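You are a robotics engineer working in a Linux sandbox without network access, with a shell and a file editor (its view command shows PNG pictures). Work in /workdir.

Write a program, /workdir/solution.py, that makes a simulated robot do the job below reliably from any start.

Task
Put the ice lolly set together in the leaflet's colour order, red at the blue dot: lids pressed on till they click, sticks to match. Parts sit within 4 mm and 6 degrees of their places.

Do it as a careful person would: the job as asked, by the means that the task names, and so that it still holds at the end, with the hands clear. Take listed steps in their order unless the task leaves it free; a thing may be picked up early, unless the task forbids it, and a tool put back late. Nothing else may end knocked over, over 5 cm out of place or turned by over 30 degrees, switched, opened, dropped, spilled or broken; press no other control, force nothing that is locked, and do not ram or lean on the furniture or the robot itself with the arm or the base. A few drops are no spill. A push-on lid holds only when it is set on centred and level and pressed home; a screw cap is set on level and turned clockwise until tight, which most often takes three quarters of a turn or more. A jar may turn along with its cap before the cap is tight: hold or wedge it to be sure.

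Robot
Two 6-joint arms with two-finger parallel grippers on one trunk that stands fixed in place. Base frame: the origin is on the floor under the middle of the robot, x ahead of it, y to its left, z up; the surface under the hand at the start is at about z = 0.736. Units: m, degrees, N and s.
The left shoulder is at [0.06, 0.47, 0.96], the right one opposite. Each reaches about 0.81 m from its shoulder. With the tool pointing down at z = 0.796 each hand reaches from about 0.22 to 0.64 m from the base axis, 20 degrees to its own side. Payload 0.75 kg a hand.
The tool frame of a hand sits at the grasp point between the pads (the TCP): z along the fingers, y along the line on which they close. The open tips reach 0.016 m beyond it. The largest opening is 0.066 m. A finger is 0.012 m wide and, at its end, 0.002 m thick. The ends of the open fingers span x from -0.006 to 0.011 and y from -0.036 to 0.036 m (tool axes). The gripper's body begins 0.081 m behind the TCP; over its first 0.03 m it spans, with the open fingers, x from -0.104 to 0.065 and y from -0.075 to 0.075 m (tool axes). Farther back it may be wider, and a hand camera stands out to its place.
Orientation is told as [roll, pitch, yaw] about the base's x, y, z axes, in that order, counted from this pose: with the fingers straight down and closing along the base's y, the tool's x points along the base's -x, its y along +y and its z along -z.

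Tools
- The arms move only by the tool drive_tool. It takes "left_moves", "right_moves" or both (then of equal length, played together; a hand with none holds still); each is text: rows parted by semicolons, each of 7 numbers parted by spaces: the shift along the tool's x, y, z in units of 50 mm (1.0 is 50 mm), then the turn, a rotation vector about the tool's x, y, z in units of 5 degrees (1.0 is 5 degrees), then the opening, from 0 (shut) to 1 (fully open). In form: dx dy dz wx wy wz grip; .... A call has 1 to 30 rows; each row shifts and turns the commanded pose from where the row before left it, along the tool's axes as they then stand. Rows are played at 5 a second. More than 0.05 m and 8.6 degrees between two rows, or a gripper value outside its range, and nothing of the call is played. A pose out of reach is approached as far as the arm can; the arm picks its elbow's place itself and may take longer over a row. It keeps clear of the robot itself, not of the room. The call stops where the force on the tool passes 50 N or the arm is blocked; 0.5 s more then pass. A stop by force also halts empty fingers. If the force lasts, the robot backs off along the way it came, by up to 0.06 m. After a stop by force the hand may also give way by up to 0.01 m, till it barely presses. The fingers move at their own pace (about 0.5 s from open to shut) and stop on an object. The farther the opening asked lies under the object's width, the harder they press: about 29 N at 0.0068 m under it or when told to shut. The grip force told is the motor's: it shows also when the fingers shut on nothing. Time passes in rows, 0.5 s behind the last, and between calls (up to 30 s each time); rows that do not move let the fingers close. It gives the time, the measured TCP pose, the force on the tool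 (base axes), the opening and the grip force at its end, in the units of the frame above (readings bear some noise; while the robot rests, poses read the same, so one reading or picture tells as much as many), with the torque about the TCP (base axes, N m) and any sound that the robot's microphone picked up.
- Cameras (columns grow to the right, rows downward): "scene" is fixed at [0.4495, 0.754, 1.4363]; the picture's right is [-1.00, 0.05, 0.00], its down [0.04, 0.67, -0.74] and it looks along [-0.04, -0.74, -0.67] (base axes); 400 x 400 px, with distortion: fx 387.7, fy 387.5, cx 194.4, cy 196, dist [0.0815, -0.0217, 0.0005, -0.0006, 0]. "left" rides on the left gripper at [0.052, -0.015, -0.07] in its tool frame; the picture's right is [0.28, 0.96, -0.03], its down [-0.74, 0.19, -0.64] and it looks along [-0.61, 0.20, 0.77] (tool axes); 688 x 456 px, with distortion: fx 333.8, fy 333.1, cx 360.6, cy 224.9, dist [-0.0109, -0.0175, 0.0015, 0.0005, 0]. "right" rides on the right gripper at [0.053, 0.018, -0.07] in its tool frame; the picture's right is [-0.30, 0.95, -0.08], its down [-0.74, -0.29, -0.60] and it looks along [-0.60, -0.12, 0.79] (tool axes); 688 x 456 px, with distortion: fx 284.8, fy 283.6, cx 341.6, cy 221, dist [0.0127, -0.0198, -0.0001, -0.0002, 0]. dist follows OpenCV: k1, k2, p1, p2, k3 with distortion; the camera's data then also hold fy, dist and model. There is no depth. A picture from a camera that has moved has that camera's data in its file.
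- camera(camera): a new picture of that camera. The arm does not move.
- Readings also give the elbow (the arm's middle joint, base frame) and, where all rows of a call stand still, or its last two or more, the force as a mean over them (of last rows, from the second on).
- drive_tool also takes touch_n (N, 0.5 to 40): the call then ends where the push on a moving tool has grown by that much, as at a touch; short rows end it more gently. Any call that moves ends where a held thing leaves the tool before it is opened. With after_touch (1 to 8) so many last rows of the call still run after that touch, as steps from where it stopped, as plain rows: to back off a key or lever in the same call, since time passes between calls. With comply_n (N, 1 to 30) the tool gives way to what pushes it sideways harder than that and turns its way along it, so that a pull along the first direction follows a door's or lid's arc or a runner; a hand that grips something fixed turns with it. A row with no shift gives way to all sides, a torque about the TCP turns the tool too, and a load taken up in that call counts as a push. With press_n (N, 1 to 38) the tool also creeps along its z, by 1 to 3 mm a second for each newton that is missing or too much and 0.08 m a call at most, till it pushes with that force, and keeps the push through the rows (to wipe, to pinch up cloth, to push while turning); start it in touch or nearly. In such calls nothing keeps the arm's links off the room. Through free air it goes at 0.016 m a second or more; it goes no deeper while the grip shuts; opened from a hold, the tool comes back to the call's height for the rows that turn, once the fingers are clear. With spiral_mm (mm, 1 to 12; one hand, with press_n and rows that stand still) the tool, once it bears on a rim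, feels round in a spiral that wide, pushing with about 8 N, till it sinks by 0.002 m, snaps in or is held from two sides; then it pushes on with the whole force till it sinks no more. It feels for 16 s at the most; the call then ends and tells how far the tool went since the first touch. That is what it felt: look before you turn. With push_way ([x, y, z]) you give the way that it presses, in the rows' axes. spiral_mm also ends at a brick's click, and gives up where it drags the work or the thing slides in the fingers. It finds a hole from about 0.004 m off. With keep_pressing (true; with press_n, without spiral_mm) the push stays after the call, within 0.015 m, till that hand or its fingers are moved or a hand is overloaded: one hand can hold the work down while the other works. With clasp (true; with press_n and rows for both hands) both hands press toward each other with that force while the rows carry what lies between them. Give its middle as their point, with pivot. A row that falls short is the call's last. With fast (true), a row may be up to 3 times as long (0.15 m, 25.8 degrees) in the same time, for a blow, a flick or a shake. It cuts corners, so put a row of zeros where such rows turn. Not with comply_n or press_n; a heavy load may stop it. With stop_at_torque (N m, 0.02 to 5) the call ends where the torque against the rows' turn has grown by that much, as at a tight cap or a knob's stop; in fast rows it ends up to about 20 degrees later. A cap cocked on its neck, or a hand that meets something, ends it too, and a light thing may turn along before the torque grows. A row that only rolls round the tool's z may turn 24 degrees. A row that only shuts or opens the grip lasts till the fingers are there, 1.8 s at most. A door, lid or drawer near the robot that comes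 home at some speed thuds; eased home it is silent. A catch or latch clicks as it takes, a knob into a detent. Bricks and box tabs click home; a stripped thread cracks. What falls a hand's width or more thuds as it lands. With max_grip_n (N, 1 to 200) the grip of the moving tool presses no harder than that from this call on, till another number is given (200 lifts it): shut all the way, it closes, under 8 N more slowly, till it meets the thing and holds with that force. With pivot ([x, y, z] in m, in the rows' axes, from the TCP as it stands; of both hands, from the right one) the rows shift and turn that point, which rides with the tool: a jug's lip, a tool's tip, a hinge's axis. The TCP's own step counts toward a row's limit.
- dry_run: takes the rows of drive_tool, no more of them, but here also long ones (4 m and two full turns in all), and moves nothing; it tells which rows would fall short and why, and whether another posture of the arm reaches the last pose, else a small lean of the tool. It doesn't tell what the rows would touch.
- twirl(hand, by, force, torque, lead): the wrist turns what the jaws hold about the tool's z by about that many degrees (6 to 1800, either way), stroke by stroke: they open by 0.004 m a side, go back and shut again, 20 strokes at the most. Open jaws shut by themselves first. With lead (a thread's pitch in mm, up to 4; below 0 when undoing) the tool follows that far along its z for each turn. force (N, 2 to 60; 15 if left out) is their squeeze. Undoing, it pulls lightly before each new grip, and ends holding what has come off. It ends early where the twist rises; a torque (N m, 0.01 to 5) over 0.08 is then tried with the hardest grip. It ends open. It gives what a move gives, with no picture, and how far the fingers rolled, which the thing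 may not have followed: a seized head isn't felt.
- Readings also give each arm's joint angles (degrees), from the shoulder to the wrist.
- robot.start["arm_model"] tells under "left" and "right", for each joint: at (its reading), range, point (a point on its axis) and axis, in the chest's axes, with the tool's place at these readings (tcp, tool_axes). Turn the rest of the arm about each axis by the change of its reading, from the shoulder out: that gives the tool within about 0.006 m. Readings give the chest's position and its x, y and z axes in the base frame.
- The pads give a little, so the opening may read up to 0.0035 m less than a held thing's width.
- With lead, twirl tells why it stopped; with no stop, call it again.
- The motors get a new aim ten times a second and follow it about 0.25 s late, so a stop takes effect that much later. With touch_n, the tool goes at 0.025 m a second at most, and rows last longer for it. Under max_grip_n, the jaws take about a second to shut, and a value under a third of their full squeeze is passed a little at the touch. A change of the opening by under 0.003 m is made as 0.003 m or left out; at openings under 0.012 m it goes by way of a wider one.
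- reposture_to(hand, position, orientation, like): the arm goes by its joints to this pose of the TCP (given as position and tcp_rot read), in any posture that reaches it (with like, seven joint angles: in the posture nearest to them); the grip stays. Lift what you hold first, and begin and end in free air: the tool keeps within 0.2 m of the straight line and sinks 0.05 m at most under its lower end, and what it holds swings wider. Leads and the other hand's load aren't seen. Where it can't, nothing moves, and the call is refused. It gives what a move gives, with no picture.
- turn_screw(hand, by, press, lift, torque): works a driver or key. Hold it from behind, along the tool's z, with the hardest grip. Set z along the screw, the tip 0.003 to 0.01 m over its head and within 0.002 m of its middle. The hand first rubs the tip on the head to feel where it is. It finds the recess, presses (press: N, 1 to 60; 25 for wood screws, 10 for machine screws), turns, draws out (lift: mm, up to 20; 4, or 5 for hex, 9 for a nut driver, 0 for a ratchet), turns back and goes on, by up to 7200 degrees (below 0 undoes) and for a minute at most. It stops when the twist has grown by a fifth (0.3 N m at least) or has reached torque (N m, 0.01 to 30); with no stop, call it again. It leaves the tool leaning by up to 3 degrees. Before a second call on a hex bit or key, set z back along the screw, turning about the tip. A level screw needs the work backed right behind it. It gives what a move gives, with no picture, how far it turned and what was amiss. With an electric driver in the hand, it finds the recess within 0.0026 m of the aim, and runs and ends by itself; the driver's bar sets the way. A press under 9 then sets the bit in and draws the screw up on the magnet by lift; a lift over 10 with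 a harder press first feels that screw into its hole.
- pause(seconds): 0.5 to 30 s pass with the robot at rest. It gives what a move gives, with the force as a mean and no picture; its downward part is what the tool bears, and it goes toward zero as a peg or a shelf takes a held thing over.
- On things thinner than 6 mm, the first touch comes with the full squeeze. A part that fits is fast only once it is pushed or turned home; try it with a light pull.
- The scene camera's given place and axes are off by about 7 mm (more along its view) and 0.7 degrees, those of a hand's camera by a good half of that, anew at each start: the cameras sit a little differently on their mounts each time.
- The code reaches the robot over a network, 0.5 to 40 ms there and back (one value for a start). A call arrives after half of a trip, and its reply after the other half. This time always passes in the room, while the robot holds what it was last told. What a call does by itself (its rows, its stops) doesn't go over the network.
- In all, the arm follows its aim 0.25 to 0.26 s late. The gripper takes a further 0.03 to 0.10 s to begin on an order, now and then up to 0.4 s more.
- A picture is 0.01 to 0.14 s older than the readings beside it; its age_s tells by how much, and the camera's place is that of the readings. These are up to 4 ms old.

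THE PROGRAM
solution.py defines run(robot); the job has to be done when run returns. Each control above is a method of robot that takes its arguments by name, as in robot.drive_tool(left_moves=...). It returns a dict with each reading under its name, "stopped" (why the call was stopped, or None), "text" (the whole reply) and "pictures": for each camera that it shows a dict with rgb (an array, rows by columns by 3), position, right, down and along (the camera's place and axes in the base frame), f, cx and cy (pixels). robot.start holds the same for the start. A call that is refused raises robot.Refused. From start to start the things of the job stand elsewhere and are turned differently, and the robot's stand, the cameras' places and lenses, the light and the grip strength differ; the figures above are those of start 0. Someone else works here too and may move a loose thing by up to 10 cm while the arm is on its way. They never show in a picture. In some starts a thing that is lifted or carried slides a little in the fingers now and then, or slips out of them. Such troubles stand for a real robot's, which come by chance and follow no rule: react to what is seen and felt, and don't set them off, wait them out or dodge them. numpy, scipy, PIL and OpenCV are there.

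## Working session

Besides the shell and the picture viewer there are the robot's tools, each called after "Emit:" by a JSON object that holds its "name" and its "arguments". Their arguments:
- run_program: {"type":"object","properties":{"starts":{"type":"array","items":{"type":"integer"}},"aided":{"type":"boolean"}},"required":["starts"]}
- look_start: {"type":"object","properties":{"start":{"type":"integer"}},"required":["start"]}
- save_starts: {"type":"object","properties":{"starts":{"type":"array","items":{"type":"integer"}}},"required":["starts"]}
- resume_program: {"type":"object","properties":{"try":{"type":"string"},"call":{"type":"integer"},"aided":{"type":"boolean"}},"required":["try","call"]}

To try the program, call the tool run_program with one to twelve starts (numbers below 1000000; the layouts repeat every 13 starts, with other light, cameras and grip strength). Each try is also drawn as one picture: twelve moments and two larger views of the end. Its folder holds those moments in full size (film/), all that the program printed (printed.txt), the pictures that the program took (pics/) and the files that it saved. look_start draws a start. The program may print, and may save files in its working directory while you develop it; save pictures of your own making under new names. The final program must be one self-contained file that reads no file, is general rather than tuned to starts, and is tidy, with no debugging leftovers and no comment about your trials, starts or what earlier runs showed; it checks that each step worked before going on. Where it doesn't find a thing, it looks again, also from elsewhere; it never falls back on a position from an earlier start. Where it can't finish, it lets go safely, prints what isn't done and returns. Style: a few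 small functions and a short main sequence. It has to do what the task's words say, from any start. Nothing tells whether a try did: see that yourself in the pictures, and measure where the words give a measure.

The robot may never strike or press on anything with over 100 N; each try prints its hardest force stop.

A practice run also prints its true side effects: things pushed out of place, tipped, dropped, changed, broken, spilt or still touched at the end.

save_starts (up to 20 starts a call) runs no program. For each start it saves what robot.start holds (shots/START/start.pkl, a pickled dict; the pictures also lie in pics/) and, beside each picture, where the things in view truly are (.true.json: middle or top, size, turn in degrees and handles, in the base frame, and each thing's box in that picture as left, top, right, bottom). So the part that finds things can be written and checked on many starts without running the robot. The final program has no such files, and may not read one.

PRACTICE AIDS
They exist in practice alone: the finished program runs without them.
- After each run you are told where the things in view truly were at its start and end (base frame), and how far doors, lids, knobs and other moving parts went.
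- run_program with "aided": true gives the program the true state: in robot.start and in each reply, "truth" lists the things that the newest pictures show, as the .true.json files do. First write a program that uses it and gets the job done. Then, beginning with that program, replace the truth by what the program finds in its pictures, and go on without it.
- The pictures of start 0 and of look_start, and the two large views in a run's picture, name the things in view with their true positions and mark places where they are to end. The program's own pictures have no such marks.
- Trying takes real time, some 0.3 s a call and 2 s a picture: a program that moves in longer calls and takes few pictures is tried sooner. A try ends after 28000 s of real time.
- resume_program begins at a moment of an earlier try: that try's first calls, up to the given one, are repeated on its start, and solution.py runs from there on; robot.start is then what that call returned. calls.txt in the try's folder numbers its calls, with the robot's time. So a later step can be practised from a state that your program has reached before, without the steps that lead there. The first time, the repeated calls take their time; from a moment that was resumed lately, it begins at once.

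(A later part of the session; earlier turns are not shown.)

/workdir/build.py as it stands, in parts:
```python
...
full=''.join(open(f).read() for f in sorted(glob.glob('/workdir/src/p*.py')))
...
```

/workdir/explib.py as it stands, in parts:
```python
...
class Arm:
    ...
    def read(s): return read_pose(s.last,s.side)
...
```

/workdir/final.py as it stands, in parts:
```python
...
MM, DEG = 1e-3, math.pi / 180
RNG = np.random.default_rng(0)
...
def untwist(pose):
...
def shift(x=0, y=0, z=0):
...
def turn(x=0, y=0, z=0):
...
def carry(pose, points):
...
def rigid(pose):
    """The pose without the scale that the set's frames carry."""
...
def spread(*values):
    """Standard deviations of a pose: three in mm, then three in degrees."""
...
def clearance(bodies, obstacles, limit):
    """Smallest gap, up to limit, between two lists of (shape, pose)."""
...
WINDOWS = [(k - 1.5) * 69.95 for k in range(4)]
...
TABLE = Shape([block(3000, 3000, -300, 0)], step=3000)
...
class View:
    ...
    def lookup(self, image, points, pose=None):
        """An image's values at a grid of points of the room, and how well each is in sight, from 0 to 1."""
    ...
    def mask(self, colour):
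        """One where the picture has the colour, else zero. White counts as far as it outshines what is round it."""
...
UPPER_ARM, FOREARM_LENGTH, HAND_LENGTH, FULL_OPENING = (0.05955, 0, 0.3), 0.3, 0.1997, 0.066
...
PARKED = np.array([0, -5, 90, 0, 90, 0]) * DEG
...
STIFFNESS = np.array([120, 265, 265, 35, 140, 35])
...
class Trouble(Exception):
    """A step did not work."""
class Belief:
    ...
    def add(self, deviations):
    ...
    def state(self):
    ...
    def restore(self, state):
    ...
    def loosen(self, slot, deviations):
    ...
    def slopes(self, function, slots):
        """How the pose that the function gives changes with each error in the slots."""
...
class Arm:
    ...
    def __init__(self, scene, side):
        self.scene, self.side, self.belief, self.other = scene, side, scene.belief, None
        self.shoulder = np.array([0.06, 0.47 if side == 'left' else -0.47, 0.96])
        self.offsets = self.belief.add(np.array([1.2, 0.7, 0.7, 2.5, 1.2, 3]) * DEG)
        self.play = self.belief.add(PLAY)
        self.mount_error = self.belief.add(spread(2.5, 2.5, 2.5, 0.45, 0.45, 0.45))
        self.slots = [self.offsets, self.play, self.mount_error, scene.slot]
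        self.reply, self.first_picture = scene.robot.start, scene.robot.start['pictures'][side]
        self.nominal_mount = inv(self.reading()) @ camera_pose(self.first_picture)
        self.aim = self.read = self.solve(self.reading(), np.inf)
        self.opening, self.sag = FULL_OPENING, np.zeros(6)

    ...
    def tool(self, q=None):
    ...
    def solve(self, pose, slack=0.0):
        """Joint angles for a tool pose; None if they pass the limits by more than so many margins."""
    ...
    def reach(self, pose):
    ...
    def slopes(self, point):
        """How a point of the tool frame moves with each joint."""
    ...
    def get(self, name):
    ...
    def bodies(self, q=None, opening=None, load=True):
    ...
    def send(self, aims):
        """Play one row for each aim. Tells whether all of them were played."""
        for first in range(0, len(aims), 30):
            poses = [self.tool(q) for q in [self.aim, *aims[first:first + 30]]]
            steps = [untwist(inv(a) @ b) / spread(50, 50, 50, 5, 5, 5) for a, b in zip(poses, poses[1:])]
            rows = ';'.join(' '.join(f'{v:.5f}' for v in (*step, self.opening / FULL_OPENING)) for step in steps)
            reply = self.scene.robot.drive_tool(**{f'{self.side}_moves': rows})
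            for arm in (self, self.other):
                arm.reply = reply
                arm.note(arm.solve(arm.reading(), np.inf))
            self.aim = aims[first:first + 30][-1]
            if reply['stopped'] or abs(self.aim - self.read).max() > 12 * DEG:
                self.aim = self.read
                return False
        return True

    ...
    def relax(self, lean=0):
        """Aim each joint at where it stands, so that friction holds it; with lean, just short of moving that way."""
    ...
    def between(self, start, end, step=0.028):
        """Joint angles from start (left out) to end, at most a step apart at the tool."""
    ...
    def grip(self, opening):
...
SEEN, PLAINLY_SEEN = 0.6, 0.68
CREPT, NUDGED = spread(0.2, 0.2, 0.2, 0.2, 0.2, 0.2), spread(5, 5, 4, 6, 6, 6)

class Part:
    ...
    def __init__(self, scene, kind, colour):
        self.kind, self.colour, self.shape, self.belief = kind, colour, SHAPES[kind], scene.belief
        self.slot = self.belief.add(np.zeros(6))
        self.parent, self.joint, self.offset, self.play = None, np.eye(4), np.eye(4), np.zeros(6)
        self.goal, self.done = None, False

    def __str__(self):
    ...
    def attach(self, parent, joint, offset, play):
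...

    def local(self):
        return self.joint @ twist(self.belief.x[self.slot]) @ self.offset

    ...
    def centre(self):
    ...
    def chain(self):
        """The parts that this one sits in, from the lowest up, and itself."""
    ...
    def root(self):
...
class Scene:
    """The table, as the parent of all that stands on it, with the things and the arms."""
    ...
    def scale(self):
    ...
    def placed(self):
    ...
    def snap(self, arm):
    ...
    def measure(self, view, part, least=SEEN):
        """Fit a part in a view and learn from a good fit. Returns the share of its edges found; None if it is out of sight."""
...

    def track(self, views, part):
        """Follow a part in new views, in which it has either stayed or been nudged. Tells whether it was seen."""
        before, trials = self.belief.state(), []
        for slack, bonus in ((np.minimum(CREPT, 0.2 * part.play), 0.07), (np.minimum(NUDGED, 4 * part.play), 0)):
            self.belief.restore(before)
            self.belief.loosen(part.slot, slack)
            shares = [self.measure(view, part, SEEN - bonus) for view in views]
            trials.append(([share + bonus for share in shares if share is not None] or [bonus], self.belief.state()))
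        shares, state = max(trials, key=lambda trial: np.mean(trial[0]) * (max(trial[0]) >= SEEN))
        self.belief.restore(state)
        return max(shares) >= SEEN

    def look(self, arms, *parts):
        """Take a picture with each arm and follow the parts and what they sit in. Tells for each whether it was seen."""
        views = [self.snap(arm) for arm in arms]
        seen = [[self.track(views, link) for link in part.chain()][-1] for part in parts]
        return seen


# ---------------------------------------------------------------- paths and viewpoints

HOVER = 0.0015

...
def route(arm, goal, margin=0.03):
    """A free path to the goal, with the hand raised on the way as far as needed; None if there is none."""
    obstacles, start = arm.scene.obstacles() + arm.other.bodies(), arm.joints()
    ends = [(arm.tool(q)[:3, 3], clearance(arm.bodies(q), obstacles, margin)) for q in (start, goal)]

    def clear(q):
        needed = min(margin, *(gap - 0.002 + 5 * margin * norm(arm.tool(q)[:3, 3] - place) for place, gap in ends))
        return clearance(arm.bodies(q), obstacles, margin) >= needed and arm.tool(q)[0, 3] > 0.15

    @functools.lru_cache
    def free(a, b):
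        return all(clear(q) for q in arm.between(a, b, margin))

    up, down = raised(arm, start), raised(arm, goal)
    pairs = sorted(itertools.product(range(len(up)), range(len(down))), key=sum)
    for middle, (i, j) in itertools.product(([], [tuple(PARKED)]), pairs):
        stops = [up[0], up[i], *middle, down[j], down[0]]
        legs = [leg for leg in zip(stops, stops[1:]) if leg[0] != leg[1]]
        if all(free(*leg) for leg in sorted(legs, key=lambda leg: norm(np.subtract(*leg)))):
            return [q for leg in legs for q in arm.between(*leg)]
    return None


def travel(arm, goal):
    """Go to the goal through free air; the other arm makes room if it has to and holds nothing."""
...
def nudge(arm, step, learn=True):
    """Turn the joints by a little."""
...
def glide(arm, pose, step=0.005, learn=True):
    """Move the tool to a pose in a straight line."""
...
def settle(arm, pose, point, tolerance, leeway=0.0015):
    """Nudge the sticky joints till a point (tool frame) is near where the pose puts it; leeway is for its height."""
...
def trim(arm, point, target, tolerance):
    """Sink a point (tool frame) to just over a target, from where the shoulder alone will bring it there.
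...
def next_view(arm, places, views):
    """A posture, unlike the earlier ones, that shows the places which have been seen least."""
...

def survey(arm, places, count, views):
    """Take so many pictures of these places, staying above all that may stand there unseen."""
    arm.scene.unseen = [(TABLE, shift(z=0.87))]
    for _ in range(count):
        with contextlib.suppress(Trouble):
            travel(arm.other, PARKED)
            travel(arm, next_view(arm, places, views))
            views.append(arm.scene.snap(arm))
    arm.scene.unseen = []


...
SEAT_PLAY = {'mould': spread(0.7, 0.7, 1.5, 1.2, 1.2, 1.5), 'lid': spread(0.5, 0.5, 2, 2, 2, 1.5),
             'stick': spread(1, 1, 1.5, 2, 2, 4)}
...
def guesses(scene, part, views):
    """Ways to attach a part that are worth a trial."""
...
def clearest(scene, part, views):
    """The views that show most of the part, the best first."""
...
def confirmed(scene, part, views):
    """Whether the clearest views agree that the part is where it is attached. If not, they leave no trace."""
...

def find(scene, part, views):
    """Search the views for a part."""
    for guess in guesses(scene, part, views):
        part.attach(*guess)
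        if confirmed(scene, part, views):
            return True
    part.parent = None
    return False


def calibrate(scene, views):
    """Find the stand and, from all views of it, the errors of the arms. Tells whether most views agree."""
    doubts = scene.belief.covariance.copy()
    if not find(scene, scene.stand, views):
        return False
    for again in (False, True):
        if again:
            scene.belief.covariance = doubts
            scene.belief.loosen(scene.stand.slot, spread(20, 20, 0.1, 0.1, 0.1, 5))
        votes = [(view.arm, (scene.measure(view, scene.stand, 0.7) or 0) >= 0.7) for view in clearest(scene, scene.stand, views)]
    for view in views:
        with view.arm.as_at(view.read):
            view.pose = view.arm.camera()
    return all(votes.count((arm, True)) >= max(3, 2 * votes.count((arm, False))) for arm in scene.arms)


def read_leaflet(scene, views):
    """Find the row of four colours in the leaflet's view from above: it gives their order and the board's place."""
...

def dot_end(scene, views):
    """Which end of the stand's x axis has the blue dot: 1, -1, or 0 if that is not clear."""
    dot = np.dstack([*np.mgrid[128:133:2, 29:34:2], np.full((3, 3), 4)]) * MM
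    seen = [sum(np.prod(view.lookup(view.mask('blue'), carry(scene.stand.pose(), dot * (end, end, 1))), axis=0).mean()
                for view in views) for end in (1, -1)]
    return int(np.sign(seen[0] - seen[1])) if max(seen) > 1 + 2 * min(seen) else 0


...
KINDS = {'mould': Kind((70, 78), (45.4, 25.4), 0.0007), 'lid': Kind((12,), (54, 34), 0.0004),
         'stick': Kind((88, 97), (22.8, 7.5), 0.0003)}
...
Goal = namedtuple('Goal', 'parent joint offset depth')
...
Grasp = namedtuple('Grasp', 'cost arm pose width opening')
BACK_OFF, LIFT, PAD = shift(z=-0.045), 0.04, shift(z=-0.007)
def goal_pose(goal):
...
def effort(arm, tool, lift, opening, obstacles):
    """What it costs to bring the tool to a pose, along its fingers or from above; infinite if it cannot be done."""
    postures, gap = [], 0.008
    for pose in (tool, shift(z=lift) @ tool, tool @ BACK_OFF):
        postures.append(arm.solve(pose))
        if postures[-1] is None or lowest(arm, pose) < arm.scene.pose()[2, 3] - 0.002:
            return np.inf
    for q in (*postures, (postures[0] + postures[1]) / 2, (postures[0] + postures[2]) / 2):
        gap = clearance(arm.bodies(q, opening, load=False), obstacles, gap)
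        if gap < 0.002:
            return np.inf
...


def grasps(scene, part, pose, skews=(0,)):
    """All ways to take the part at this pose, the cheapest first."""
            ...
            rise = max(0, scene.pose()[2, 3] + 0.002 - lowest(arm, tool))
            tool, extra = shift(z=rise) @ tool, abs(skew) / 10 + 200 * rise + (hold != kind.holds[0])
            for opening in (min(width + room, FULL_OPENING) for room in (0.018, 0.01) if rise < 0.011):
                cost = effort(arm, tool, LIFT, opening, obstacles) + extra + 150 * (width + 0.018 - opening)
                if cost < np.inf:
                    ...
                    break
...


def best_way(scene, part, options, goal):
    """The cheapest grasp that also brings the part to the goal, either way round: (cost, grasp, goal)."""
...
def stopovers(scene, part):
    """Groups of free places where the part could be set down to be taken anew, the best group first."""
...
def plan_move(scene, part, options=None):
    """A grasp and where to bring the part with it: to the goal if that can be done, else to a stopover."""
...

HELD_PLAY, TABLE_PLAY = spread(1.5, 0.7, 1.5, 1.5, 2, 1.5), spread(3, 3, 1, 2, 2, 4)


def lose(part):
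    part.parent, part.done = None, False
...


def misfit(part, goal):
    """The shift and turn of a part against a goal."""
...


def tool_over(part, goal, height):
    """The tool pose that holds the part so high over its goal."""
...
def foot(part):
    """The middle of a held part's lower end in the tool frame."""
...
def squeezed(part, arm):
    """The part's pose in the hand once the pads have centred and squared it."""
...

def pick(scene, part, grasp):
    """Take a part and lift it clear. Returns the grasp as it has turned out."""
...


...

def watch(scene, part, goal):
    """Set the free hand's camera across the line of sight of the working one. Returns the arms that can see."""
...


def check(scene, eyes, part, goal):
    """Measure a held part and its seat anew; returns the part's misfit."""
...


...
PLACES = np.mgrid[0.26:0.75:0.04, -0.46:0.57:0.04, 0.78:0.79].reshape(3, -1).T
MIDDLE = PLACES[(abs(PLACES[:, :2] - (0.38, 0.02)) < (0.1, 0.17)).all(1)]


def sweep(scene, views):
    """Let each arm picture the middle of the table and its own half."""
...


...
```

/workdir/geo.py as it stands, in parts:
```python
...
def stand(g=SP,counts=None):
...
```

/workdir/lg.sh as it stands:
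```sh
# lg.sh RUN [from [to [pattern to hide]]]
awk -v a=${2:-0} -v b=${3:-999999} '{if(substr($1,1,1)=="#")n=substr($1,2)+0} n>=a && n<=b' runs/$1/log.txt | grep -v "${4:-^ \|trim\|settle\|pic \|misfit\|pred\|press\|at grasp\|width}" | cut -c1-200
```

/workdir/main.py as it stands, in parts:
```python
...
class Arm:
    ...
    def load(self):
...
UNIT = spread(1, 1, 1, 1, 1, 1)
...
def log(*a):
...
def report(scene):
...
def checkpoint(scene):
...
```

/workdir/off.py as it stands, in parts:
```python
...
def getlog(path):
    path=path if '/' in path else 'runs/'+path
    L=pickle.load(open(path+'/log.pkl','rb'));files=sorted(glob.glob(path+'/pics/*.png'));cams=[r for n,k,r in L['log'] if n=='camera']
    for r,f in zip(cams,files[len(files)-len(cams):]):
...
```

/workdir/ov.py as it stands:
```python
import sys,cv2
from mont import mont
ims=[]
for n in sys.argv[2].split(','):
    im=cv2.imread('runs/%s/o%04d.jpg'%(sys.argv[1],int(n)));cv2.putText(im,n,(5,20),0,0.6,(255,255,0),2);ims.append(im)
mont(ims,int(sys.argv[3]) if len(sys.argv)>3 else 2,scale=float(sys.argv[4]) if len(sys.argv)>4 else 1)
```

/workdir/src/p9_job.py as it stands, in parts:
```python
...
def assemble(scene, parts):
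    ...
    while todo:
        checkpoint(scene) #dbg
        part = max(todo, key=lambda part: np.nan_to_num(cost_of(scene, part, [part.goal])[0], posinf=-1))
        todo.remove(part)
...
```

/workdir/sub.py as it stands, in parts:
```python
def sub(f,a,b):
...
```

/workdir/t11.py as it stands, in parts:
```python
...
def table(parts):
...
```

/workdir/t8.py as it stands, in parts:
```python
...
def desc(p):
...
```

View /workdir/tmp/m.png

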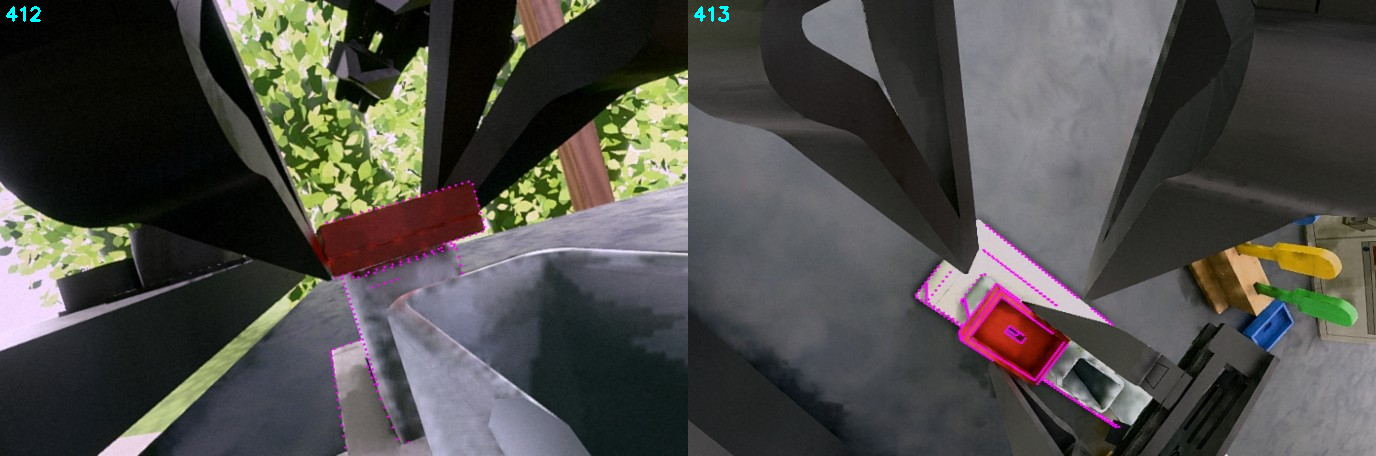

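```bash
cd /workdir && ls runs/015_start0/pics | wc -l; ls runs/015_start0/pics | sed -n '1,4p;$p'; python3 -c "
import pickle
L=pickle.load(open('runs/015_start0/log.pkl','rb'));print(sum(n=='camera' for n,k,r in L['log']))"; ls runs/015_start0/o*.jpg | wc -l; ls runs/015_start0 | grep -v '^o'; df -h /workdir | tail -1; python3 ov.py 015_start0 1156,1157,1223,1224
```

```text
612
1001_left.json
1001_left.png
1002_right.json
1002_right.png
999_right.png
305
305
calls.txt
ck0383.pkl
ck0418.pkl
ck0465.pkl
ck0504.pkl
ck0549.pkl
ck0741.pkl
ck0967.pkl
film
film.png
log.pkl
log.txt
pics
printed.txt
solution.py
/dev/vda        252G  2.6G   79G   4% /
```

View /workdir/tmp/m.png

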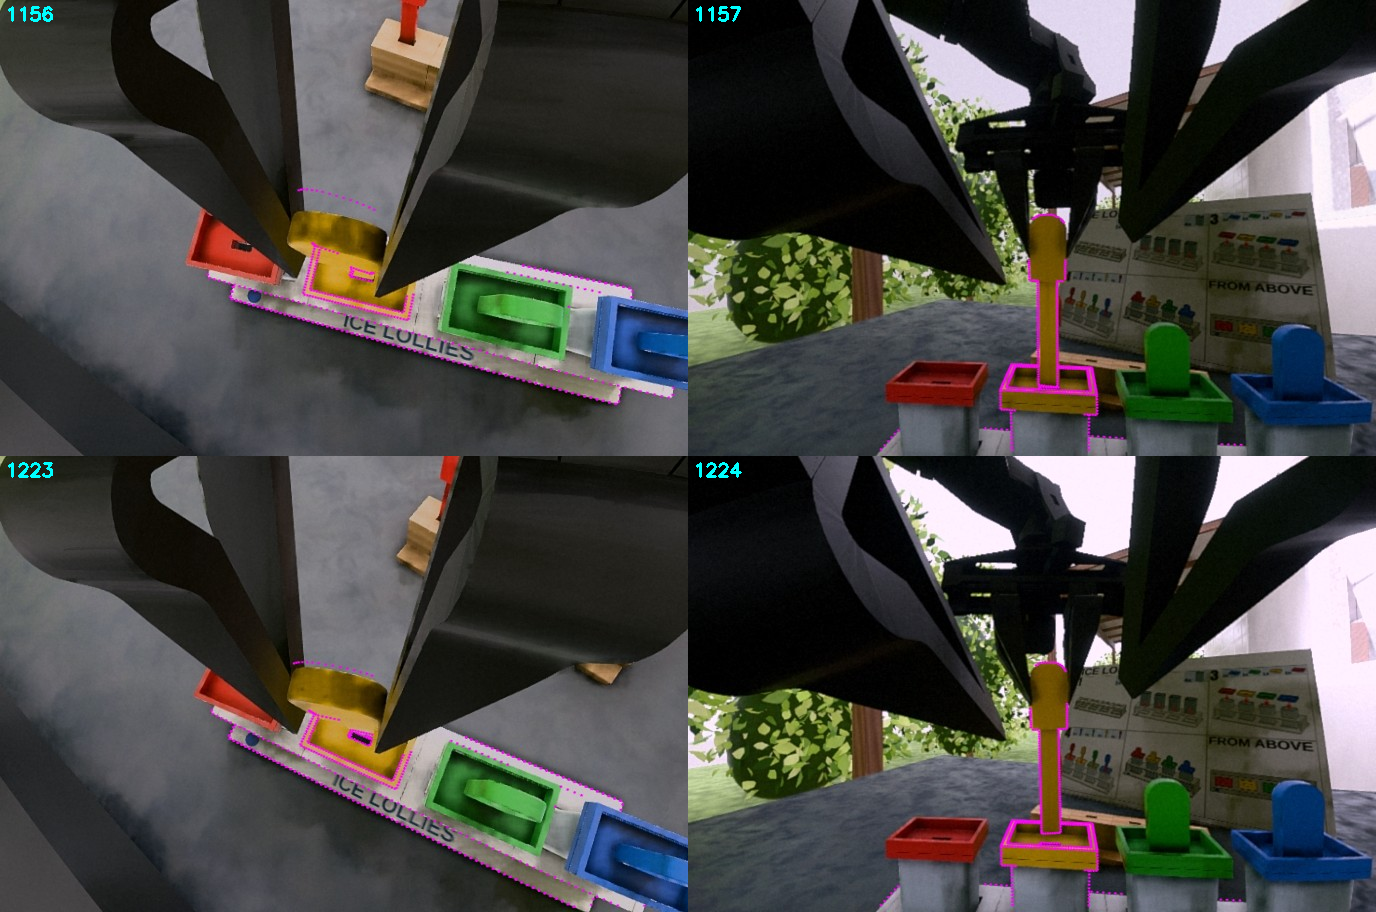

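```bash
cd /workdir
sed -i "s#files=sorted(glob.glob(path+'/pics/\*.png'))#files=sorted(glob.glob(path+'/pics/*.png'),key=lambda f:int(os.path.basename(f).split('_')[0]))#" off.py
cat > e1.py <<'E'
from sub import *
# arm
sub('p3_arm.py',"self.opening, self.sag = FULL_OPENING, np.zeros(6)","self.opening, self.sag, self.clicks = FULL_OPENING, np.zeros(6), 0")
sub('p3_arm.py',"            self.aim = aims[first:first + 30][-1]\n","            self.aim = aims[first:first + 30][-1]\n            self.clicks += bool(re.search('heard:.*(snap|click)', reply['text']))\n")
# scene
sub('p4_scene.py',"CREPT, NUDGED = spread(0.2, 0.2, 0.2, 0.2, 0.2, 0.2), spread(5, 5, 4, 6, 6, 6)","CREPT, NUDGED, SLIPPED = spread(0.2, 0.2, 0.2, 0.2, 0.2, 0.2), spread(5, 5, 4, 6, 6, 6), spread(5, 0.5, 5, 2, 7, 2)")
sub('p4_scene.py',"        self.goal, self.done = None, False\n","        self.goal, self.last_seen, self.tries, self.clicked, self.done = None, None, 0, False, False\n")
sub('p4_scene.py',"    def local(self):","    def lose(self):\n        self.last_seen, self.parent, self.done = self.centre(), None, False\n\n    def local(self):")
between('p4_scene.py','    def track(',None,'''    def track(self, views, part):
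        """Follow a part in new views, in which it has either stayed or been nudged. Tells whether it was seen."""
        before, nudged = self.belief.state(), SLIPPED if part.parent in self.arms else np.minimum(NUDGED, 4 * part.play)
        shares, states = [], []
        for slack, bonus in ((np.minimum(CREPT, 0.2 * part.play), 0.07), (nudged, 0)):
            self.belief.restore(before)
            self.belief.loosen(part.slot, slack)
            shares.append(np.array([self.measure(view, part, SEEN - bonus) for view in views], float) + bonus)
            states.append(self.belief.state())
        shares = np.nan_to_num(shares, nan=0.5)
        best = np.argmax(shares.mean(1) * (shares.max(1) >= SEEN))
        if best: log('  nudged', part) #dbg
        self.belief.restore(states[best])
        return shares[best].max() >= SEEN

    def look(self, arms, *parts):
        """Take a picture with each arm and follow the parts and what they sit in. Returns those that were seen."""
        views = [self.snap(arm) for arm in arms]
        seen = [link for part in parts for link in part.chain() if self.track(views, link)]
        report(self) #dbg
        return seen
''')
# paths
sub('p5_paths.py','''    pairs = sorted(itertools.product(range(len(up)), range(len(down))), key=sum)
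''','''    ceiling = [(TABLE, shift(z=0.13) @ arm.scene.pose())] * int(norm((ends[0][0] - ends[1][0])[:2]) > 0.05)
    up_cost, down_cost = ([k + 10 * (clearance(arm.bodies(q), ceiling, 0) < 0) for k, q in enumerate(vias)] for vias in (up, down))
    pairs = sorted(np.ndindex(len(up), len(down)), key=lambda pair: up_cost[pair[0]] + down_cost[pair[1]])
''')
# find
between('p6_find.py','def find(','def calibrate(','''def orient(scene, views):
    """Turn the stand's frame so that the blue dot lies at its -x end. Tells whether the dot is clear."""
    dot = np.dstack([*np.mgrid[128:133:2, 29:34:2], np.full((3, 3), 4)]) * MM
    seen = [sum(np.prod(view.lookup(view.mask('blue'), carry(scene.stand.pose(), dot * (end, end, 1))), axis=0).mean()
                for view in views) for end in (-1, 1)]
    scene.stand.offset = scene.stand.offset @ turn(z=math.pi * np.argmax(seen))
    return max(seen) > 1 + 2 * min(seen)


def find(scene, part, views):
    """Search the views for a part."""
    for guess in guesses(scene, part, views):
        part.attach(*guess)
        if confirmed(scene, part, views):
            return True
    part.parent = None
    return False


''')
between('p6_find.py','\n\ndef dot_end(',None,'')
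sub('p6_find.py',"    return all(votes.count((arm, True)) >= max(3, 2 * votes.count((arm, False))) for arm in scene.arms)\n",
"    agreed = all(votes.count((arm, True)) >= max(3, 2 * votes.count((arm, False))) for arm in scene.arms)\n    return agreed and orient(scene, views)\n")
# plan
sub('p7_plan.py',"        postures.append(arm.solve(pose))\n","        postures.append(arm.solve(pose, 0.6 * bool(arm.load())))\n")
sub('p7_plan.py',"            tool, extra = shift(z=rise) @ tool, abs(skew) / 10 + 200 * rise + (hold != kind.holds[0])\n",
"""            tool, blind = shift(z=rise) @ tool, max(0, 0.05 - norm((inv(pose) @ tool @ arm.nominal_mount)[:2, 3]))
            extra = abs(skew) / 10 + 200 * rise + 60 * blind + (hold != kind.holds[0]) + RNG.uniform(0, max(0, part.tries - 2))
""")
between('p8_handle.py','def lose(','def misfit(','''def look_at(scene, arms, part):
    if part not in scene.look(arms, part):
        part.lose()
        raise Trouble(f'the {part} is not where it was')


''')
between('p8_handle.py','def pick(','def watch(','''def held_grasp(part):
    arm = part.parent
    return Grasp(0, arm, inv(rigid(part.pose())) @ arm.tool(), arm.get('width') + MM, FULL_OPENING)


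def pick(scene, part, grasp):
    """Take a part and lift it clear."""
    arm = grasp.arm
    travel(arm, arm.reach(rigid(part.pose()) @ grasp.pose @ BACK_OFF))
    arm.grip(grasp.opening)
    for short in (0.025, 0):
        look_at(scene, [arm], part)
        pose = rigid(part.pose()) @ grasp.pose
        settle(arm, pose @ shift(z=(inv(pose) @ arm.tool())[2, 3]), np.zeros(3), 0.002, 0.004)
        glide(arm, pose @ shift(z=-short))
    settle(arm, pose, np.zeros(3), 0.001)
    log(' at grasp', untwist(inv(pose) @ arm.tool()) / UNIT) #dbg
    arm.grip(0)
    log(' width', arm.get('width'), grasp.width) #dbg
    if not 0.4 * grasp.width < arm.get('width') < grasp.width + 0.004:
        arm.grip(grasp.opening)
        raise Trouble(f'the fingers missed the {part}')
    seated = part.parent is part.goal.parent
    part.attach(arm, np.eye(4), squeezed(part, arm), HELD_PLAY)
    glide(arm, shift(z=max(LIFT, seated * part.goal.depth + 0.015)) @ arm.tool(), 0.008, learn=False)
    scene.look([arm], part)
    log(' in hand', untwist(inv(grasp.pose) @ inv(rigid(part.pose())) @ arm.tool()) / UNIT) #dbg


''')
between('p8_handle.py','def check(',None,'''def height_over(scene, eyes, part, goal):
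    """Measure a held part and its seat anew; returns the part's height over the seat's mouth."""
    seen = scene.look(eyes, goal.parent, part)
    if not set(seen) & set(goal.parent.chain()):
        goal.parent.chain()[0].lose()
        raise Trouble(f'the {goal.parent} is not to be seen')
    if part not in seen:
        raise Trouble(f'the {part} is not to be seen in the fingers')
    log(' misfit', misfit(part, goal) / UNIT - (0, 0, goal.depth * scene.scale() / MM, 0, 0, 0), goal.parent in seen) #dbg
    return misfit(part, goal)[2] - goal.depth * scene.scale()


def sink(arm, point, depth):
    """Lower a point of the tool frame by the shoulder alone."""
    nudge(arm, SHOULDER * depth / -arm.slopes(point)[2, 1], learn=False)


def line_up(scene, eyes, part, goal, aside):
    """Hold the part just over the mouth of its seat, as seen in the newest pictures. Returns how high."""
    arm, mouth = part.parent, goal.depth * scene.scale()
    height_over(scene, eyes, part, goal)
    settle(arm, tool_over(part, goal, mouth + 0.007), foot(part), 0.002, 0.003)
    arm.relax(0.7 * SHOULDER)
    for _ in range(4):
        height_over(scene, eyes, part, goal)
        if trim(arm, foot(part), carry(goal_pose(goal), np.r_[aside, mouth]), KINDS[part.kind].tolerance):
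            break
    log(' pre', misfit(part, goal) / UNIT - (0, 0, mouth / MM, 0, 0, 0)) #dbg
    return misfit(part, goal)[2] - mouth


def enter(scene, eyes, part, goal):
    """Dip the part's lower end into its seat; after a miss, rise and try again close by."""
    arm = part.parent
    for attempt in range(12):
        height = line_up(scene, eyes, part, goal, RNG.standard_normal(2) * 0.08 * MM * attempt)
        for depth in (max(0.002, height + 0.004), 0.003):
            sink(arm, foot(part), depth)
            height = height_over(scene, eyes, part, goal)
            log(' PECK', attempt, '%.1f' % (height / MM)) #dbg
            if height < -0.0025:
                return
            if height > -0.0008:
                break
        sink(arm, foot(part), height - 0.008)
    raise Trouble(f'the {part} does not go in')


def lower(scene, eyes, part, goal):
    """Slide an entered part down to the bottom of its seat; where it catches, ease it up and try again."""
    for _ in range(5):
        glide(part.parent, tool_over(part, goal, -0.001), 0.008, learn=False)
        height = height_over(scene, eyes, part, goal) + goal.depth * scene.scale()
        log(' down', misfit(part, goal) / UNIT) #dbg
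        if height < SEATED:
            break
        glide(part.parent, tool_over(part, goal, height + 0.005), learn=False)


def press(arm, point):
    """Push a point of the tool frame straight down, ever harder till it clicks, and ease off to a light push."""
    rest, give, clicks = arm.read + arm.sag, -arm.slopes(point)[2] / STIFFNESS, arm.clicks
    for force in range(5, 45, 5):
        going = arm.send(arm.between(arm.aim, rest + give * force) + [rest + give * force])
        log(' press', force, arm.get('force'), (arm.aim - arm.read) / DEG, arm.get('position')) #dbg
        if arm.clicks > clicks or not going:
            break
    arm.send(arm.between(arm.aim, rest + give * 6))


def tamp(arm, lid):
    """Press a lid that lies between the open fingers with their tips."""
    log(' TAMP') #dbg
    glide(arm, shift(z=0.022) @ arm.tool())
    arm.grip(0.011)
    floor = shift(*carry(lid.pose(), np.array([0, 0, 0.013])) - carry(arm.tool(), TIPS)) @ arm.tool()
    settle(arm, shift(z=0.008) @ floor, TIPS, 0.001)
    sink(arm, TIPS, 0.009)
    press(arm, TIPS)
    glide(arm, shift(z=0.015) @ arm.tool(), learn=False)


def judge(part):
    """Note whether a part sits as it should."""
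    if part.goal and part.parent is part.goal.parent:
        part.done = part.clicked if part.kind == 'lid' else misfit(part, part.goal)[2] < SEATED


def place(scene, part, goal):
    """Bring the held part to a goal, let go and look how it sits."""
    arm, eyes, clicks, snaps = part.parent, [part.parent], part.parent.clicks, goal.depth and part.kind == 'lid'
    travel(arm, arm.reach(tool_over(part, goal, goal.depth * scene.scale() + 0.02)))
    if goal.depth:
        eyes = watch(scene, part, goal)
        enter(scene, eyes, part, goal)
    if snaps:
        press(arm, foot(part))
    elif goal.depth:
        lower(scene, eyes, part, goal)
    else:
        settle(arm, tool_over(part, goal, 0.006), foot(part), 0.003)
        sink(arm, foot(part), 0.007)
    arm.grip(arm.get('width') + 0.009)
    part.attach(*goal[:3], SEAT_PLAY[part.kind] if goal.depth else TABLE_PLAY)
    if snaps and arm.clicks == clicks:
        tamp(arm, part)
    part.clicked = snaps and arm.clicks > clicks
    judge(part)
    glide(arm, arm.tool() @ BACK_OFF, 0.008)
    look_at(scene, eyes, part)
    judge(part)
    log(' SITS', part, misfit(part, goal) / UNIT, part.done) #dbg
''')
sub('p8_handle.py',"spread(3, 3, 1, 2, 2, 4)\n","spread(3, 3, 1, 2, 2, 4)\nSHOULDER, TIPS, SEATED = np.eye(6)[1], np.array([0.002, 0, 0.016]), 0.0022\n")
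sub('p8_handle.py',"spread(1.5, 0.7, 1.5, 1.5, 2, 1.5)","spread(1.5, 0.7, 1.5, 1.2, 2, 1.2)")
between('p9_job.py','def sweep(',None,'''def own_half(arm, places):
    return places[places[:, 1] * np.sign(arm.shoulder[1]) > -0.05]


def review(scene, views):
    """Hold the loose things against fresh views, and search these for whatever is missing."""
    for part in scene.parts[::-1]:
        if part.root() is scene and not part.done and len(best := clearest(scene, part, views)[:3]) > 1:
            if not scene.track(best, part):
                log(' gone', part) #dbg
                part.lose()
    for part in scene.parts:
        if not part.parent and find(scene, part, views):
            log(' found', part, 'on', part.parent, part.centre() / MM, rigid(part.pose())[2, :3]) #dbg
            judge(part)
            if part is scene.stand and not orient(scene, views):
                part.lose()


def explore(scene):
    """Picture the table from both hands till the stand, its dot and the leaflet are found; then find the parts."""
    views, calibrated = [], False
    for _ in range(4):
        for arm in scene.arms:
            views += survey(arm, MIDDLE, 4, [])
            views += survey(arm, own_half(arm, PLACES), 7, views)
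        calibrated = calibrated or calibrate(scene, views)
        log('explore', calibrated, len(views), scene.scale()) #dbg
        if calibrated and read_leaflet(scene, views):
            return review(scene, views)
    raise Trouble('the stand, its dot or the leaflet was not found')


def search(scene, part):
    """Look for a lost thing, first round where it was last seen, then all over the table."""
    views, arms = [], [arm for arm in scene.arms if not arm.load()]
    for radius in (0.12, 0.22, np.inf) if part.last_seen is not None else (np.inf,):
        log('SEARCH', part, radius) #dbg
        near = PLACES if radius == np.inf else PLACES[norm((PLACES - part.last_seen)[:, :2], axis=1) < radius]
        for arm in arms:
            places = own_half(arm, near) if len(arms) > 1 else near
            views += survey(arm, places, (3 + len(places) // 40) * (len(places) > 3), views)
        if views:
            review(scene, views)
        if part.parent:
            return
    raise Trouble(f'the {part} was not found')


def cost_of(scene, part, goals):
    options = grasps(scene, part, rigid(part.pose())) if part.root() and scene.stand.parent else []
    return [min(best_way(scene, part, options, goal)[0], OUT_OF_REACH) if options else OUT_OF_REACH for goal in goals]


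def assign(scene):
    """Give each mould a window within its reach, and each lid and stick its place in the leaflet's order."""
    windows = [Goal(scene.stand, shift(x * MM, 0, 5 * MM), np.eye(4), 0.0451) for x in WINDOWS]
    costs = {mould: cost_of(scene, mould, windows) for mould in scene.moulds}
    row = min(itertools.permutations(scene.moulds), key=lambda row: sum(costs[mould][k] for k, mould in enumerate(row)))
    for window, mould, colour in zip(windows, row, scene.order):
        mould.goal = window
        scene.lids[colour].goal = Goal(mould, shift(z=79 * MM), np.eye(4), 0.006)
        scene.sticks[colour].goal = Goal(scene.lids[colour], shift(z=-56.5 * MM), np.eye(4), 0.0666)


def next_part(scene):
    """The part in a hand; else, in the leaflet's steps, the least tried and then the hardest, while there is most room."""
    for parts in (scene.moulds, scene.lids.values(), scene.sticks.values()):
        ready = [part for part in parts if not part.done and part.tries < TRIES and (part.kind == 'mould' or part.goal.parent.done)]
        if held := [part for part in scene.parts if part.parent in scene.arms]:
            return held[0]
        if ready:
            return min(ready, key=lambda part: (part.tries // 3, part.root() is scene,
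                                                -(cost_of(scene, part, [part.goal])[0] % OUT_OF_REACH)))
    return None


def advance(scene, part):
    """Bring a part to its place, or to a stopover on the way there."""
    for needed in (part.goal.parent, part):
        if not needed.root():
            search(scene, needed.chain()[0])
    if part.done or not (part.root() and part.goal.parent.root()):
        return
    if part.root() is scene:
        grasp, end = plan_move(scene, part)
        log('MOVE', part, desc(grasp), end.parent) #dbg
        pick(scene, part, grasp)
    place(scene, part, plan_move(scene, part, [held_grasp(part)])[1])


def set_aside(scene, part):
    """Put a held part down on a free place; failing that, let it go where it is."""
    arm = part.parent
    ways = [best_way(scene, part, [held_grasp(part)], stop) for group in stopovers(scene, part) for stop in group if not stop.depth]
    with contextlib.suppress(Trouble):
        if stop := min(ways, key=lambda way: way[0], default=[None])[-1]:
            place(scene, part, stop)
    if arm.load():
        arm.grip(arm.get('width') + 0.01)
        part.lose()


def recover(scene, arm):
    """After trouble: feel whether the hand still holds its part, and rise clear. A stubborn part is put down."""
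    part = arm.load()
    arm.grip(arm.opening)
    if part and arm.get('width') < 0.0015:
        part.lose()
    with contextlib.suppress(Trouble):
        for _ in range(4):
            if arm.tool()[2, 3] < scene.pose()[2, 3] + 0.24:
                glide(arm, shift(z=0.02) @ arm.tool(), learn=False)
    if arm.load() and part.tries % 3 == 0:
        set_aside(scene, part)


def assemble(scene):
    while checkpoint(scene) or True: #dbg
        break #dbg
    while part := next_part(scene):
        part.tries += 1
        try:
            advance(scene, part)
        except Trouble as trouble:
            print(f'{part}: {trouble}')
            log('TROUBLE', trouble) #dbg
            for arm in scene.arms:
                recover(scene, arm)
        checkpoint(scene) #dbg


def inspect(scene):
    """Look at the set from both hands and judge anew the topmost part of each lolly. Tells whether all is done."""
    if scene.stand.parent:
        places = PLACES[norm((PLACES - scene.stand.centre())[:, :2], axis=1) < 0.13]
        views = [view for arm in scene.arms for view in survey(arm, places, 2, [])]
        for part in scene.placed():
            best = clearest(scene, part, views)[:3]
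            seen = not best or scene.track(best, part)
            if part.done and not any(other.parent is part for other in scene.parts):
                log(' FINAL', part, seen, len(best), misfit(part, part.goal) / UNIT) #dbg
                judge(part) if seen else part.lose()
    return all(part.done for part in scene.parts if part.goal)


def run(robot):
    scene = Scene(robot)
    try:
        explore(scene)
        assign(scene)
        for _ in range(3):
            assemble(scene)
            if inspect(scene):
                break
        for arm in scene.arms:
            travel(arm, PARKED)
    except (Trouble, robot.Refused) as trouble:
        print(trouble)
    undone = [str(part) for part in scene.parts if part.kind in KINDS and not part.done]
    print('Not done: ' + ', '.join(undone) if undone else 'The lolly set is put together.')
''')
sub('p9_job.py',"    while checkpoint(scene) or True: #dbg\n        break #dbg\n","    checkpoint(scene) #dbg\n")
sub('p9_job.py',"< (0.1, 0.17)).all(1)]\n","< (0.1, 0.17)).all(1)]\nOUT_OF_REACH, TRIES = 50, 9\n")
between('p5_paths.py','def survey(',None,'''def survey(arm, places, count, earlier):
    """So many new views of these places, taken from above all that may stand there unseen."""
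    views, arm.scene.unseen = [], [(TABLE, shift(z=0.87))]
    for _ in range(count):
        with contextlib.suppress(Trouble):
            travel(arm.other, PARKED)
            travel(arm, next_view(arm, places, earlier + views))
            if arm.opening:
                arm.grip(0)
            views.append(arm.scene.snap(arm))
    arm.scene.unseen = []
    return views
''')
E
python3 e1.py; sed -i "s/+ extra if extra else clean/+extra if extra else clean/" build.py; python3 build.py dev go && python3 -m pyflakes final.py; cat t8.py
```

```text
from off import *
import fake
def world(n):
    scene=Scene(fake.Fake(n));th=things(n);st=[t for t in th if t['name']=='lolly stand'][0]
    scene.belief.x[scene.slot]=math.log(st['size'][0]/.292),st['foot_top_z'][0]-.738;scene.unseen=[]
    scene.stand.attach(scene,shift(*np.array(st['centre'][:2])/scene.scale()),turn(z=st['yaw']*DEG),np.zeros(6));truthify(scene,n)
    lf={0:(.774,.005,-105,.429),4:(.784,.114,-89,.389),2:(.82,.167,-90,.4)}
    for t in th:
        if t['name']=='leaflet': lf[n]=(*t['centre'][:2],t['yaw'],t['size'][0])
    x,y,a,w=lf.get(n,(.8,0,-90,.42))
    scene.leaflet=Shape([(ring(w*1000, 200, 0, at=(0, 100)), ring(w*1000, 10, 280, at=(0, 167)))], step=15),shift(x,y,scene.pose()[2,3])@turn(z=a*DEG)@shift(y=-.235*w)
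    return scene
def desc(p):
    g=p.pose;return '%s%s%+d%s'%(p.arm.side[0],'se'[int(abs(g[0,1])>.72)],round(math.degrees(math.acos(-g[2,2]))*np.sign(-g[2,0])),'k' if .1<abs(g[0,1])<.9 else '')
if __name__=='__main__':
  for n in map(int,sys.argv[1:]):
    scene=world(n);t=time.time();line=f'{n}: '
    J=[[(m,Goal(scene.stand,shift(x*MM,0,4*MM),np.eye(4),.046)) for m,x in zip(scene.moulds,WINDOWS)]]
    J+=[[(scene.lids[c],Goal(m,shift(z=79*MM),np.eye(4),.006)) for c,m in zip(COLOURS,scene.moulds)]]
    J+=[[(scene.sticks[c],Goal(scene.lids[c],shift(z=-55.9*MM),np.eye(4),.066)) for c in COLOURS]]
    for jobs in J:
      while jobs:
        costs=[best_way(scene,p,grasps(scene,p,rigid(p.pose())),g)[0] for p,g in jobs]
        i=int(np.argmax([c if c<np.inf else -1 for c in costs]));p,g=jobs.pop(i);line+=p.colour[0]+':'
        for k in range(3):
            try: gr,end=plan_move(scene,p,g)
            except Trouble: line+='XXXX';break
            line+=desc(gr);p.attach(*end[:3],np.zeros(6))
            if end.parent is g.parent: break
            line+='>H>' if end.parent is scene.holder else '>' if end.offset[2,2]>.5 else '>L>'
        p.attach(*g[:3],np.zeros(6));line+='(%.0f) '%costs[i]
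    print(line,'%.0fs'%(time.time()-t))
python3.13: No module named pyflakes
```

```bash
cd /workdir && cat > lint.py <<'E'
import ast,builtins,sys,re
src=open('final.py').read();t=ast.parse(src)
defs=set(dir(builtins));uses={}
for n in ast.walk(t):
    if isinstance(n,(ast.FunctionDef,ast.ClassDef)): defs.add(n.name)
    elif isinstance(n,ast.arg): defs.add(n.arg)
    elif isinstance(n,ast.alias): defs.add(n.asname or n.name)
    elif isinstance(n,ast.ExceptHandler) and n.name: defs.add(n.name)
    elif isinstance(n,ast.Name):
        if isinstance(n.ctx,ast.Store): defs.add(n.id)
        else: uses[n.id]=n.lineno
print('undefined',{k:v for k,v in uses.items() if k not in defs})
print('once',[d for d in defs-set(dir(builtins)) if len(re.findall(r'\b%s\b'%d,src))<2])
print('lines',src.count('\n'),'long',sum(len(l)>125 for l in src.split('\n')))
E
python3 lint.py
```

```text
undefined {}
once ['run', '__str__']
lines 1473 long 13
```

Emit:
{"name": "run_program", "arguments": {"starts": [105,107,109,110]}}

```text
start 105: the program ran to its end; ended at 921 s after 720 calls; force stops 0; side effects: none; picture: runs/016_start105/film.png
truly, at the start (base frame, m): lolly stand middle [0.393, -0.069, 0.758], turned -38.0 degrees; lolly mould middle [0.477, 0.062, 0.775], turned 50.0 degrees; red lolly stick middle [0.579, -0.124, 0.794], turned -79.0 degrees; lolly mould middle [0.414, 0.159, 0.775], turned 104.0 degrees; yellow lolly stick middle [0.602, -0.22, 0.794], turned -79.0 degrees; lolly mould middle [0.584, 0.28, 0.775], turned 173.0 degrees; green lolly stick middle [0.575, -0.174, 0.794], turned -69.0 degrees; lolly mould middle [0.464, 0.301, 0.775], turned -9.0 degrees; blue lolly stick middle [0.573, -0.076, 0.794], turned -79.0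 degrees; red drip lid middle [0.504, -0.349, 0.742], turned -2.0 degrees; yellow drip lid middle [0.401, -0.292, 0.742], turned -161.0 degrees; green drip lid middle [0.38, -0.39, 0.742], turned -43.0 degrees; blue drip lid middle [0.594, -0.303, 0.742], turned -177.0 degrees; stick holder middle [0.586, -0.148, 0.752], turned -79.0 degrees
truly, at the end (base frame, m): lolly stand middle [0.395, -0.068, 0.758], turned -40.0 degrees; lolly mould middle [0.474, -0.135, 0.78], turned -41.0 degrees; red lolly stick middle [0.317, -0.002, 0.814], turned -40.0 degrees; lolly mould middle [0.317, -0.002, 0.78], turned 140.0 degrees; yellow lolly stick middle [0.369, -0.047, 0.814], turned -40.0 degrees; lolly mould middle [0.422, -0.091, 0.78], turned 140.0 degrees; green lolly stick middle [0.422, -0.091, 0.814], turned -40.0 degrees; lolly mould middle [0.369, -0.047, 0.78], turned -40.0 degrees; blue lolly stick middle [0.474, -0.135, 0.814], turned -41.0 degrees; red drip lid middle [0.317, -0.002, 0.824], turned 140.0 degrees; yellow drip lid middle [0.369, -0.047, 0.824], turned -40.0 degrees; green drip lid middle [0.422, -0.091, 0.824], turned -40.0 degrees; blue drip lid middle [0.474, -0.135, 0.824], turned 139.0 degrees
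yellow stick: the yellow stick is not to be seen in the fingers
The lolly set is put together.

start 107: the program ran to its end; ended at 1018 s after 804 calls; force stops 0; side effects: none; picture: runs/016_start107/film.png
truly, at the start (base frame, m): lolly stand middle [0.339, -0.087, 0.771], turned 86.0 degrees; lolly mould middle [0.5, 0.235, 0.787], turned 114.0 degrees; red lolly stick middle [0.576, 0.025, 0.806], turned -105.0 degrees; lolly mould middle [0.457, 0.305, 0.787], turned -40.0 degrees; yellow lolly stick middle [0.553, -0.069, 0.806], turned -105.0 degrees; lolly mould middle [0.661, 0.168, 0.787], turned -165.0 degrees; green lolly stick middle [0.591, 0.07, 0.806], turned -105.0 degrees; lolly mould middle [0.688, 0.291, 0.787], turned 35.0 degrees; blue lolly stick middle [0.566, -0.023, 0.806], turned -105.0 degrees; red drip lid middle [0.605, -0.257, 0.755], turned 154.0 degrees; yellow drip lid middle [0.429, -0.375, 0.755], turned -103.0 degrees; green drip lid middle [0.527, -0.295, 0.755], turned -168.0 degrees; blue drip lid middle [0.477, -0.202, 0.755], turned -110.0 degrees; stick holder middle [0.571, 0.001, 0.765], turned -105.0 degrees
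truly, at the end (base frame, m): lolly stand middle [0.339, -0.116, 0.771], turned 83.0 degrees; red lolly stick middle [0.328, -0.216, 0.826], turned -97.0 degrees; lolly mould middle [0.343, -0.083, 0.792], turned -97.0 degrees; yellow lolly stick middle [0.335, -0.149, 0.826], turned -96.0 degrees; lolly mould middle [0.335, -0.149, 0.792], turned 83.0 degrees; green lolly stick middle [0.344, -0.083, 0.826], turned -96.0 degrees; lolly mould middle [0.328, -0.216, 0.792], turned -97.0 degrees; red drip lid middle [0.328, -0.216, 0.836], turned -97.0 degrees; yellow drip lid middle [0.335, -0.149, 0.836], turned -96.0 degrees; green drip lid middle [0.343, -0.083, 0.836], turned -96.0 degrees
The lolly set is put together.

start 109: the program did not end by itself; ended at 5324 s after 2245 calls; force stops 1, the hardest at 50 N; side effects: wj lolly mould is still touched; wj lolly mould is still touched; wj lolly lid green is still touched; wj lolly lid blue is still touched; picture: runs/016_start109/film.png
truly, at the start (base frame, m): lolly stand middle [0.408, -0.062, 0.771], turned 97.0 degrees; lolly mould middle [0.38, 0.119, 0.788], turned -153.0 degrees; red lolly stick middle [0.597, -0.03, 0.807], turned 86.0 degrees; lolly mould middle [0.423, 0.259, 0.788], turned -15.0 degrees; yellow lolly stick middle [0.594, -0.08, 0.807], turned -94.0 degrees; lolly mould middle [0.526, 0.059, 0.788], turned -107.0 degrees; green lolly stick middle [0.603, 0.068, 0.807], turned -94.0 degrees; lolly mould middle [0.529, 0.186, 0.788], turned -25.0 degrees; blue lolly stick middle [0.597, 0.019, 0.807], turned 86.0 degrees; red drip lid middle [0.55, -0.143, 0.754], turned 11.0 degrees; yellow drip lid middle [0.712, -0.251, 0.754], turned 134.0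 degrees; green drip lid middle [0.298, -0.212, 0.754], turned 138.0 degrees; blue drip lid middle [0.423, -0.308, 0.754], turned 49.0 degrees; stick holder middle [0.597, -0.006, 0.765], turned -94.0 degrees
truly, at the end (base frame, m): lolly stand middle [0.321, -0.489, 0.771], turned 179.0 degrees; red lolly stick middle [0.589, 0.031, 0.807], turned 76.0 degrees; yellow lolly stick middle [0.578, -0.015, 0.807], turned -103.0 degrees; lolly mould middle [0.532, -0.231, 0.961], turned 16.0 degrees; green lolly stick middle [0.612, 0.127, 0.807], turned -104.0 degrees; blue lolly stick middle [0.596, 0.08, 0.807], turned 76.0 degrees; red drip lid middle [0.424, -0.5, 0.839], turned 180.0 degrees; green drip lid middle [0.6, -0.208, 0.995], turned -166.0 degrees; blue drip lid middle [0.536, -0.226, 1.005], turned -164.0 degrees; stick holder middle [0.592, 0.055, 0.765], turned -104.0 degrees; leaflet middle [0.766, 0.055, 0.878], turned -83.0 degrees
green lid: the green lid does not go in
green lid: the right arm is not where it should be
green lid: there is no way to bring the green lid to its place
green lid: the green lid was not found
green lid: the white stand was not found
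green lid: the white stand was not found
green lid: the white stand was not found
green lid: the white stand was not found
green lid: the white stand was not found
red stick: the white stand was not found
red stick: the white stand was not found
red stick: the white stand was not found
yellow stick: the white stand was not found
yellow stick: the white stand was not found
yellow stick: the white stand was not found
blue stick: the white stand was not found
blue stick: the white stand was not found
blue stick: the white stand was not found
red stick: the white stand was not found
red stick: the white stand was not found
red stick: the white stand was not found

start 110: the program ran to its end; ended at 1203 s after 981 calls; force stops 0; side effects: none; picture: runs/016_start110/film.png
truly, at the start (base frame, m): lolly stand middle [0.3, 0.089, 0.763], turned -82.0 degrees; lolly mould middle [0.43, 0.296, 0.78], turned -76.0 degrees; red lolly stick middle [0.523, -0.005, 0.798], turned 125.0 degrees; lolly mould middle [0.6, 0.452, 0.78], turned -81.0 degrees; yellow lolly stick middle [0.55, -0.044, 0.798], turned -55.0 degrees; lolly mould middle [0.452, 0.38, 0.78], turned -114.0 degrees; green lolly stick middle [0.47, 0.072, 0.798], turned -55.0 degrees; lolly mould middle [0.547, 0.213, 0.78], turned 115.0 degrees; blue lolly stick middle [0.494, 0.032, 0.798], turned 125.0 degrees; red drip lid middle [0.538, -0.154, 0.748], turned 25.0 degrees; yellow drip lid middle [0.678, -0.196, 0.748], turned -34.0 degrees; green drip lid middle [0.564, -0.277, 0.748], turned -59.0 degrees; blue drip lid middle [0.468, -0.226, 0.748], turned 95.0 degrees; stick holder middle [0.509, 0.013, 0.758], turned -55.0 degrees; leaflet middle [0.76, 0.161, 0.877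], turned -88.0 degrees
truly, at the end (base frame, m): lolly stand middle [0.302, 0.078, 0.763], turned -82.0 degrees; lolly mould middle [0.316, -0.02, 0.784], turned -82.0 degrees; red lolly stick middle [0.288, 0.176, 0.817], turned 98.0 degrees; lolly mould middle [0.288, 0.176, 0.784], turned -82.0 degrees; yellow lolly stick middle [0.298, 0.11, 0.817], turned -81.0 degrees; lolly mould middle [0.298, 0.111, 0.784], turned -82.0 degrees; green lolly stick middle [0.306, 0.045, 0.817], turned -82.0 degrees; lolly mould middle [0.306, 0.045, 0.784], turned 98.0 degrees; blue lolly stick middle [0.316, -0.02, 0.817], turned 98.0 degrees; red drip lid middle [0.288, 0.176, 0.827], turned 98.0 degrees; yellow drip lid middle [0.298, 0.111, 0.827], turned -82.0 degrees; green drip lid middle [0.306, 0.045, 0.827], turned 98.0 degrees; blue drip lid middle [0.316, -0.02, 0.827], turned 98.0 degrees
blue lid: the blue lid is not where it was
red stick: the red stick is not to be seen in the fingers
blue stick: the blue stick is not to be seen in the fingers
blue stick: the blue stick is not to be seen in the fingers
blue stick: the blue stick is not to be seen in the fingers
green stick: the green stick is not to be seen in the fingers
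green stick: the green stick is not to be seen in the fingers
green stick: the green stick is not to be seen in the fingers
The lolly set is put together.
```

```bash
cd /workdir && ls runs | tail -4
```

```text
016_start105
016_start107
016_start109
016_start110
```

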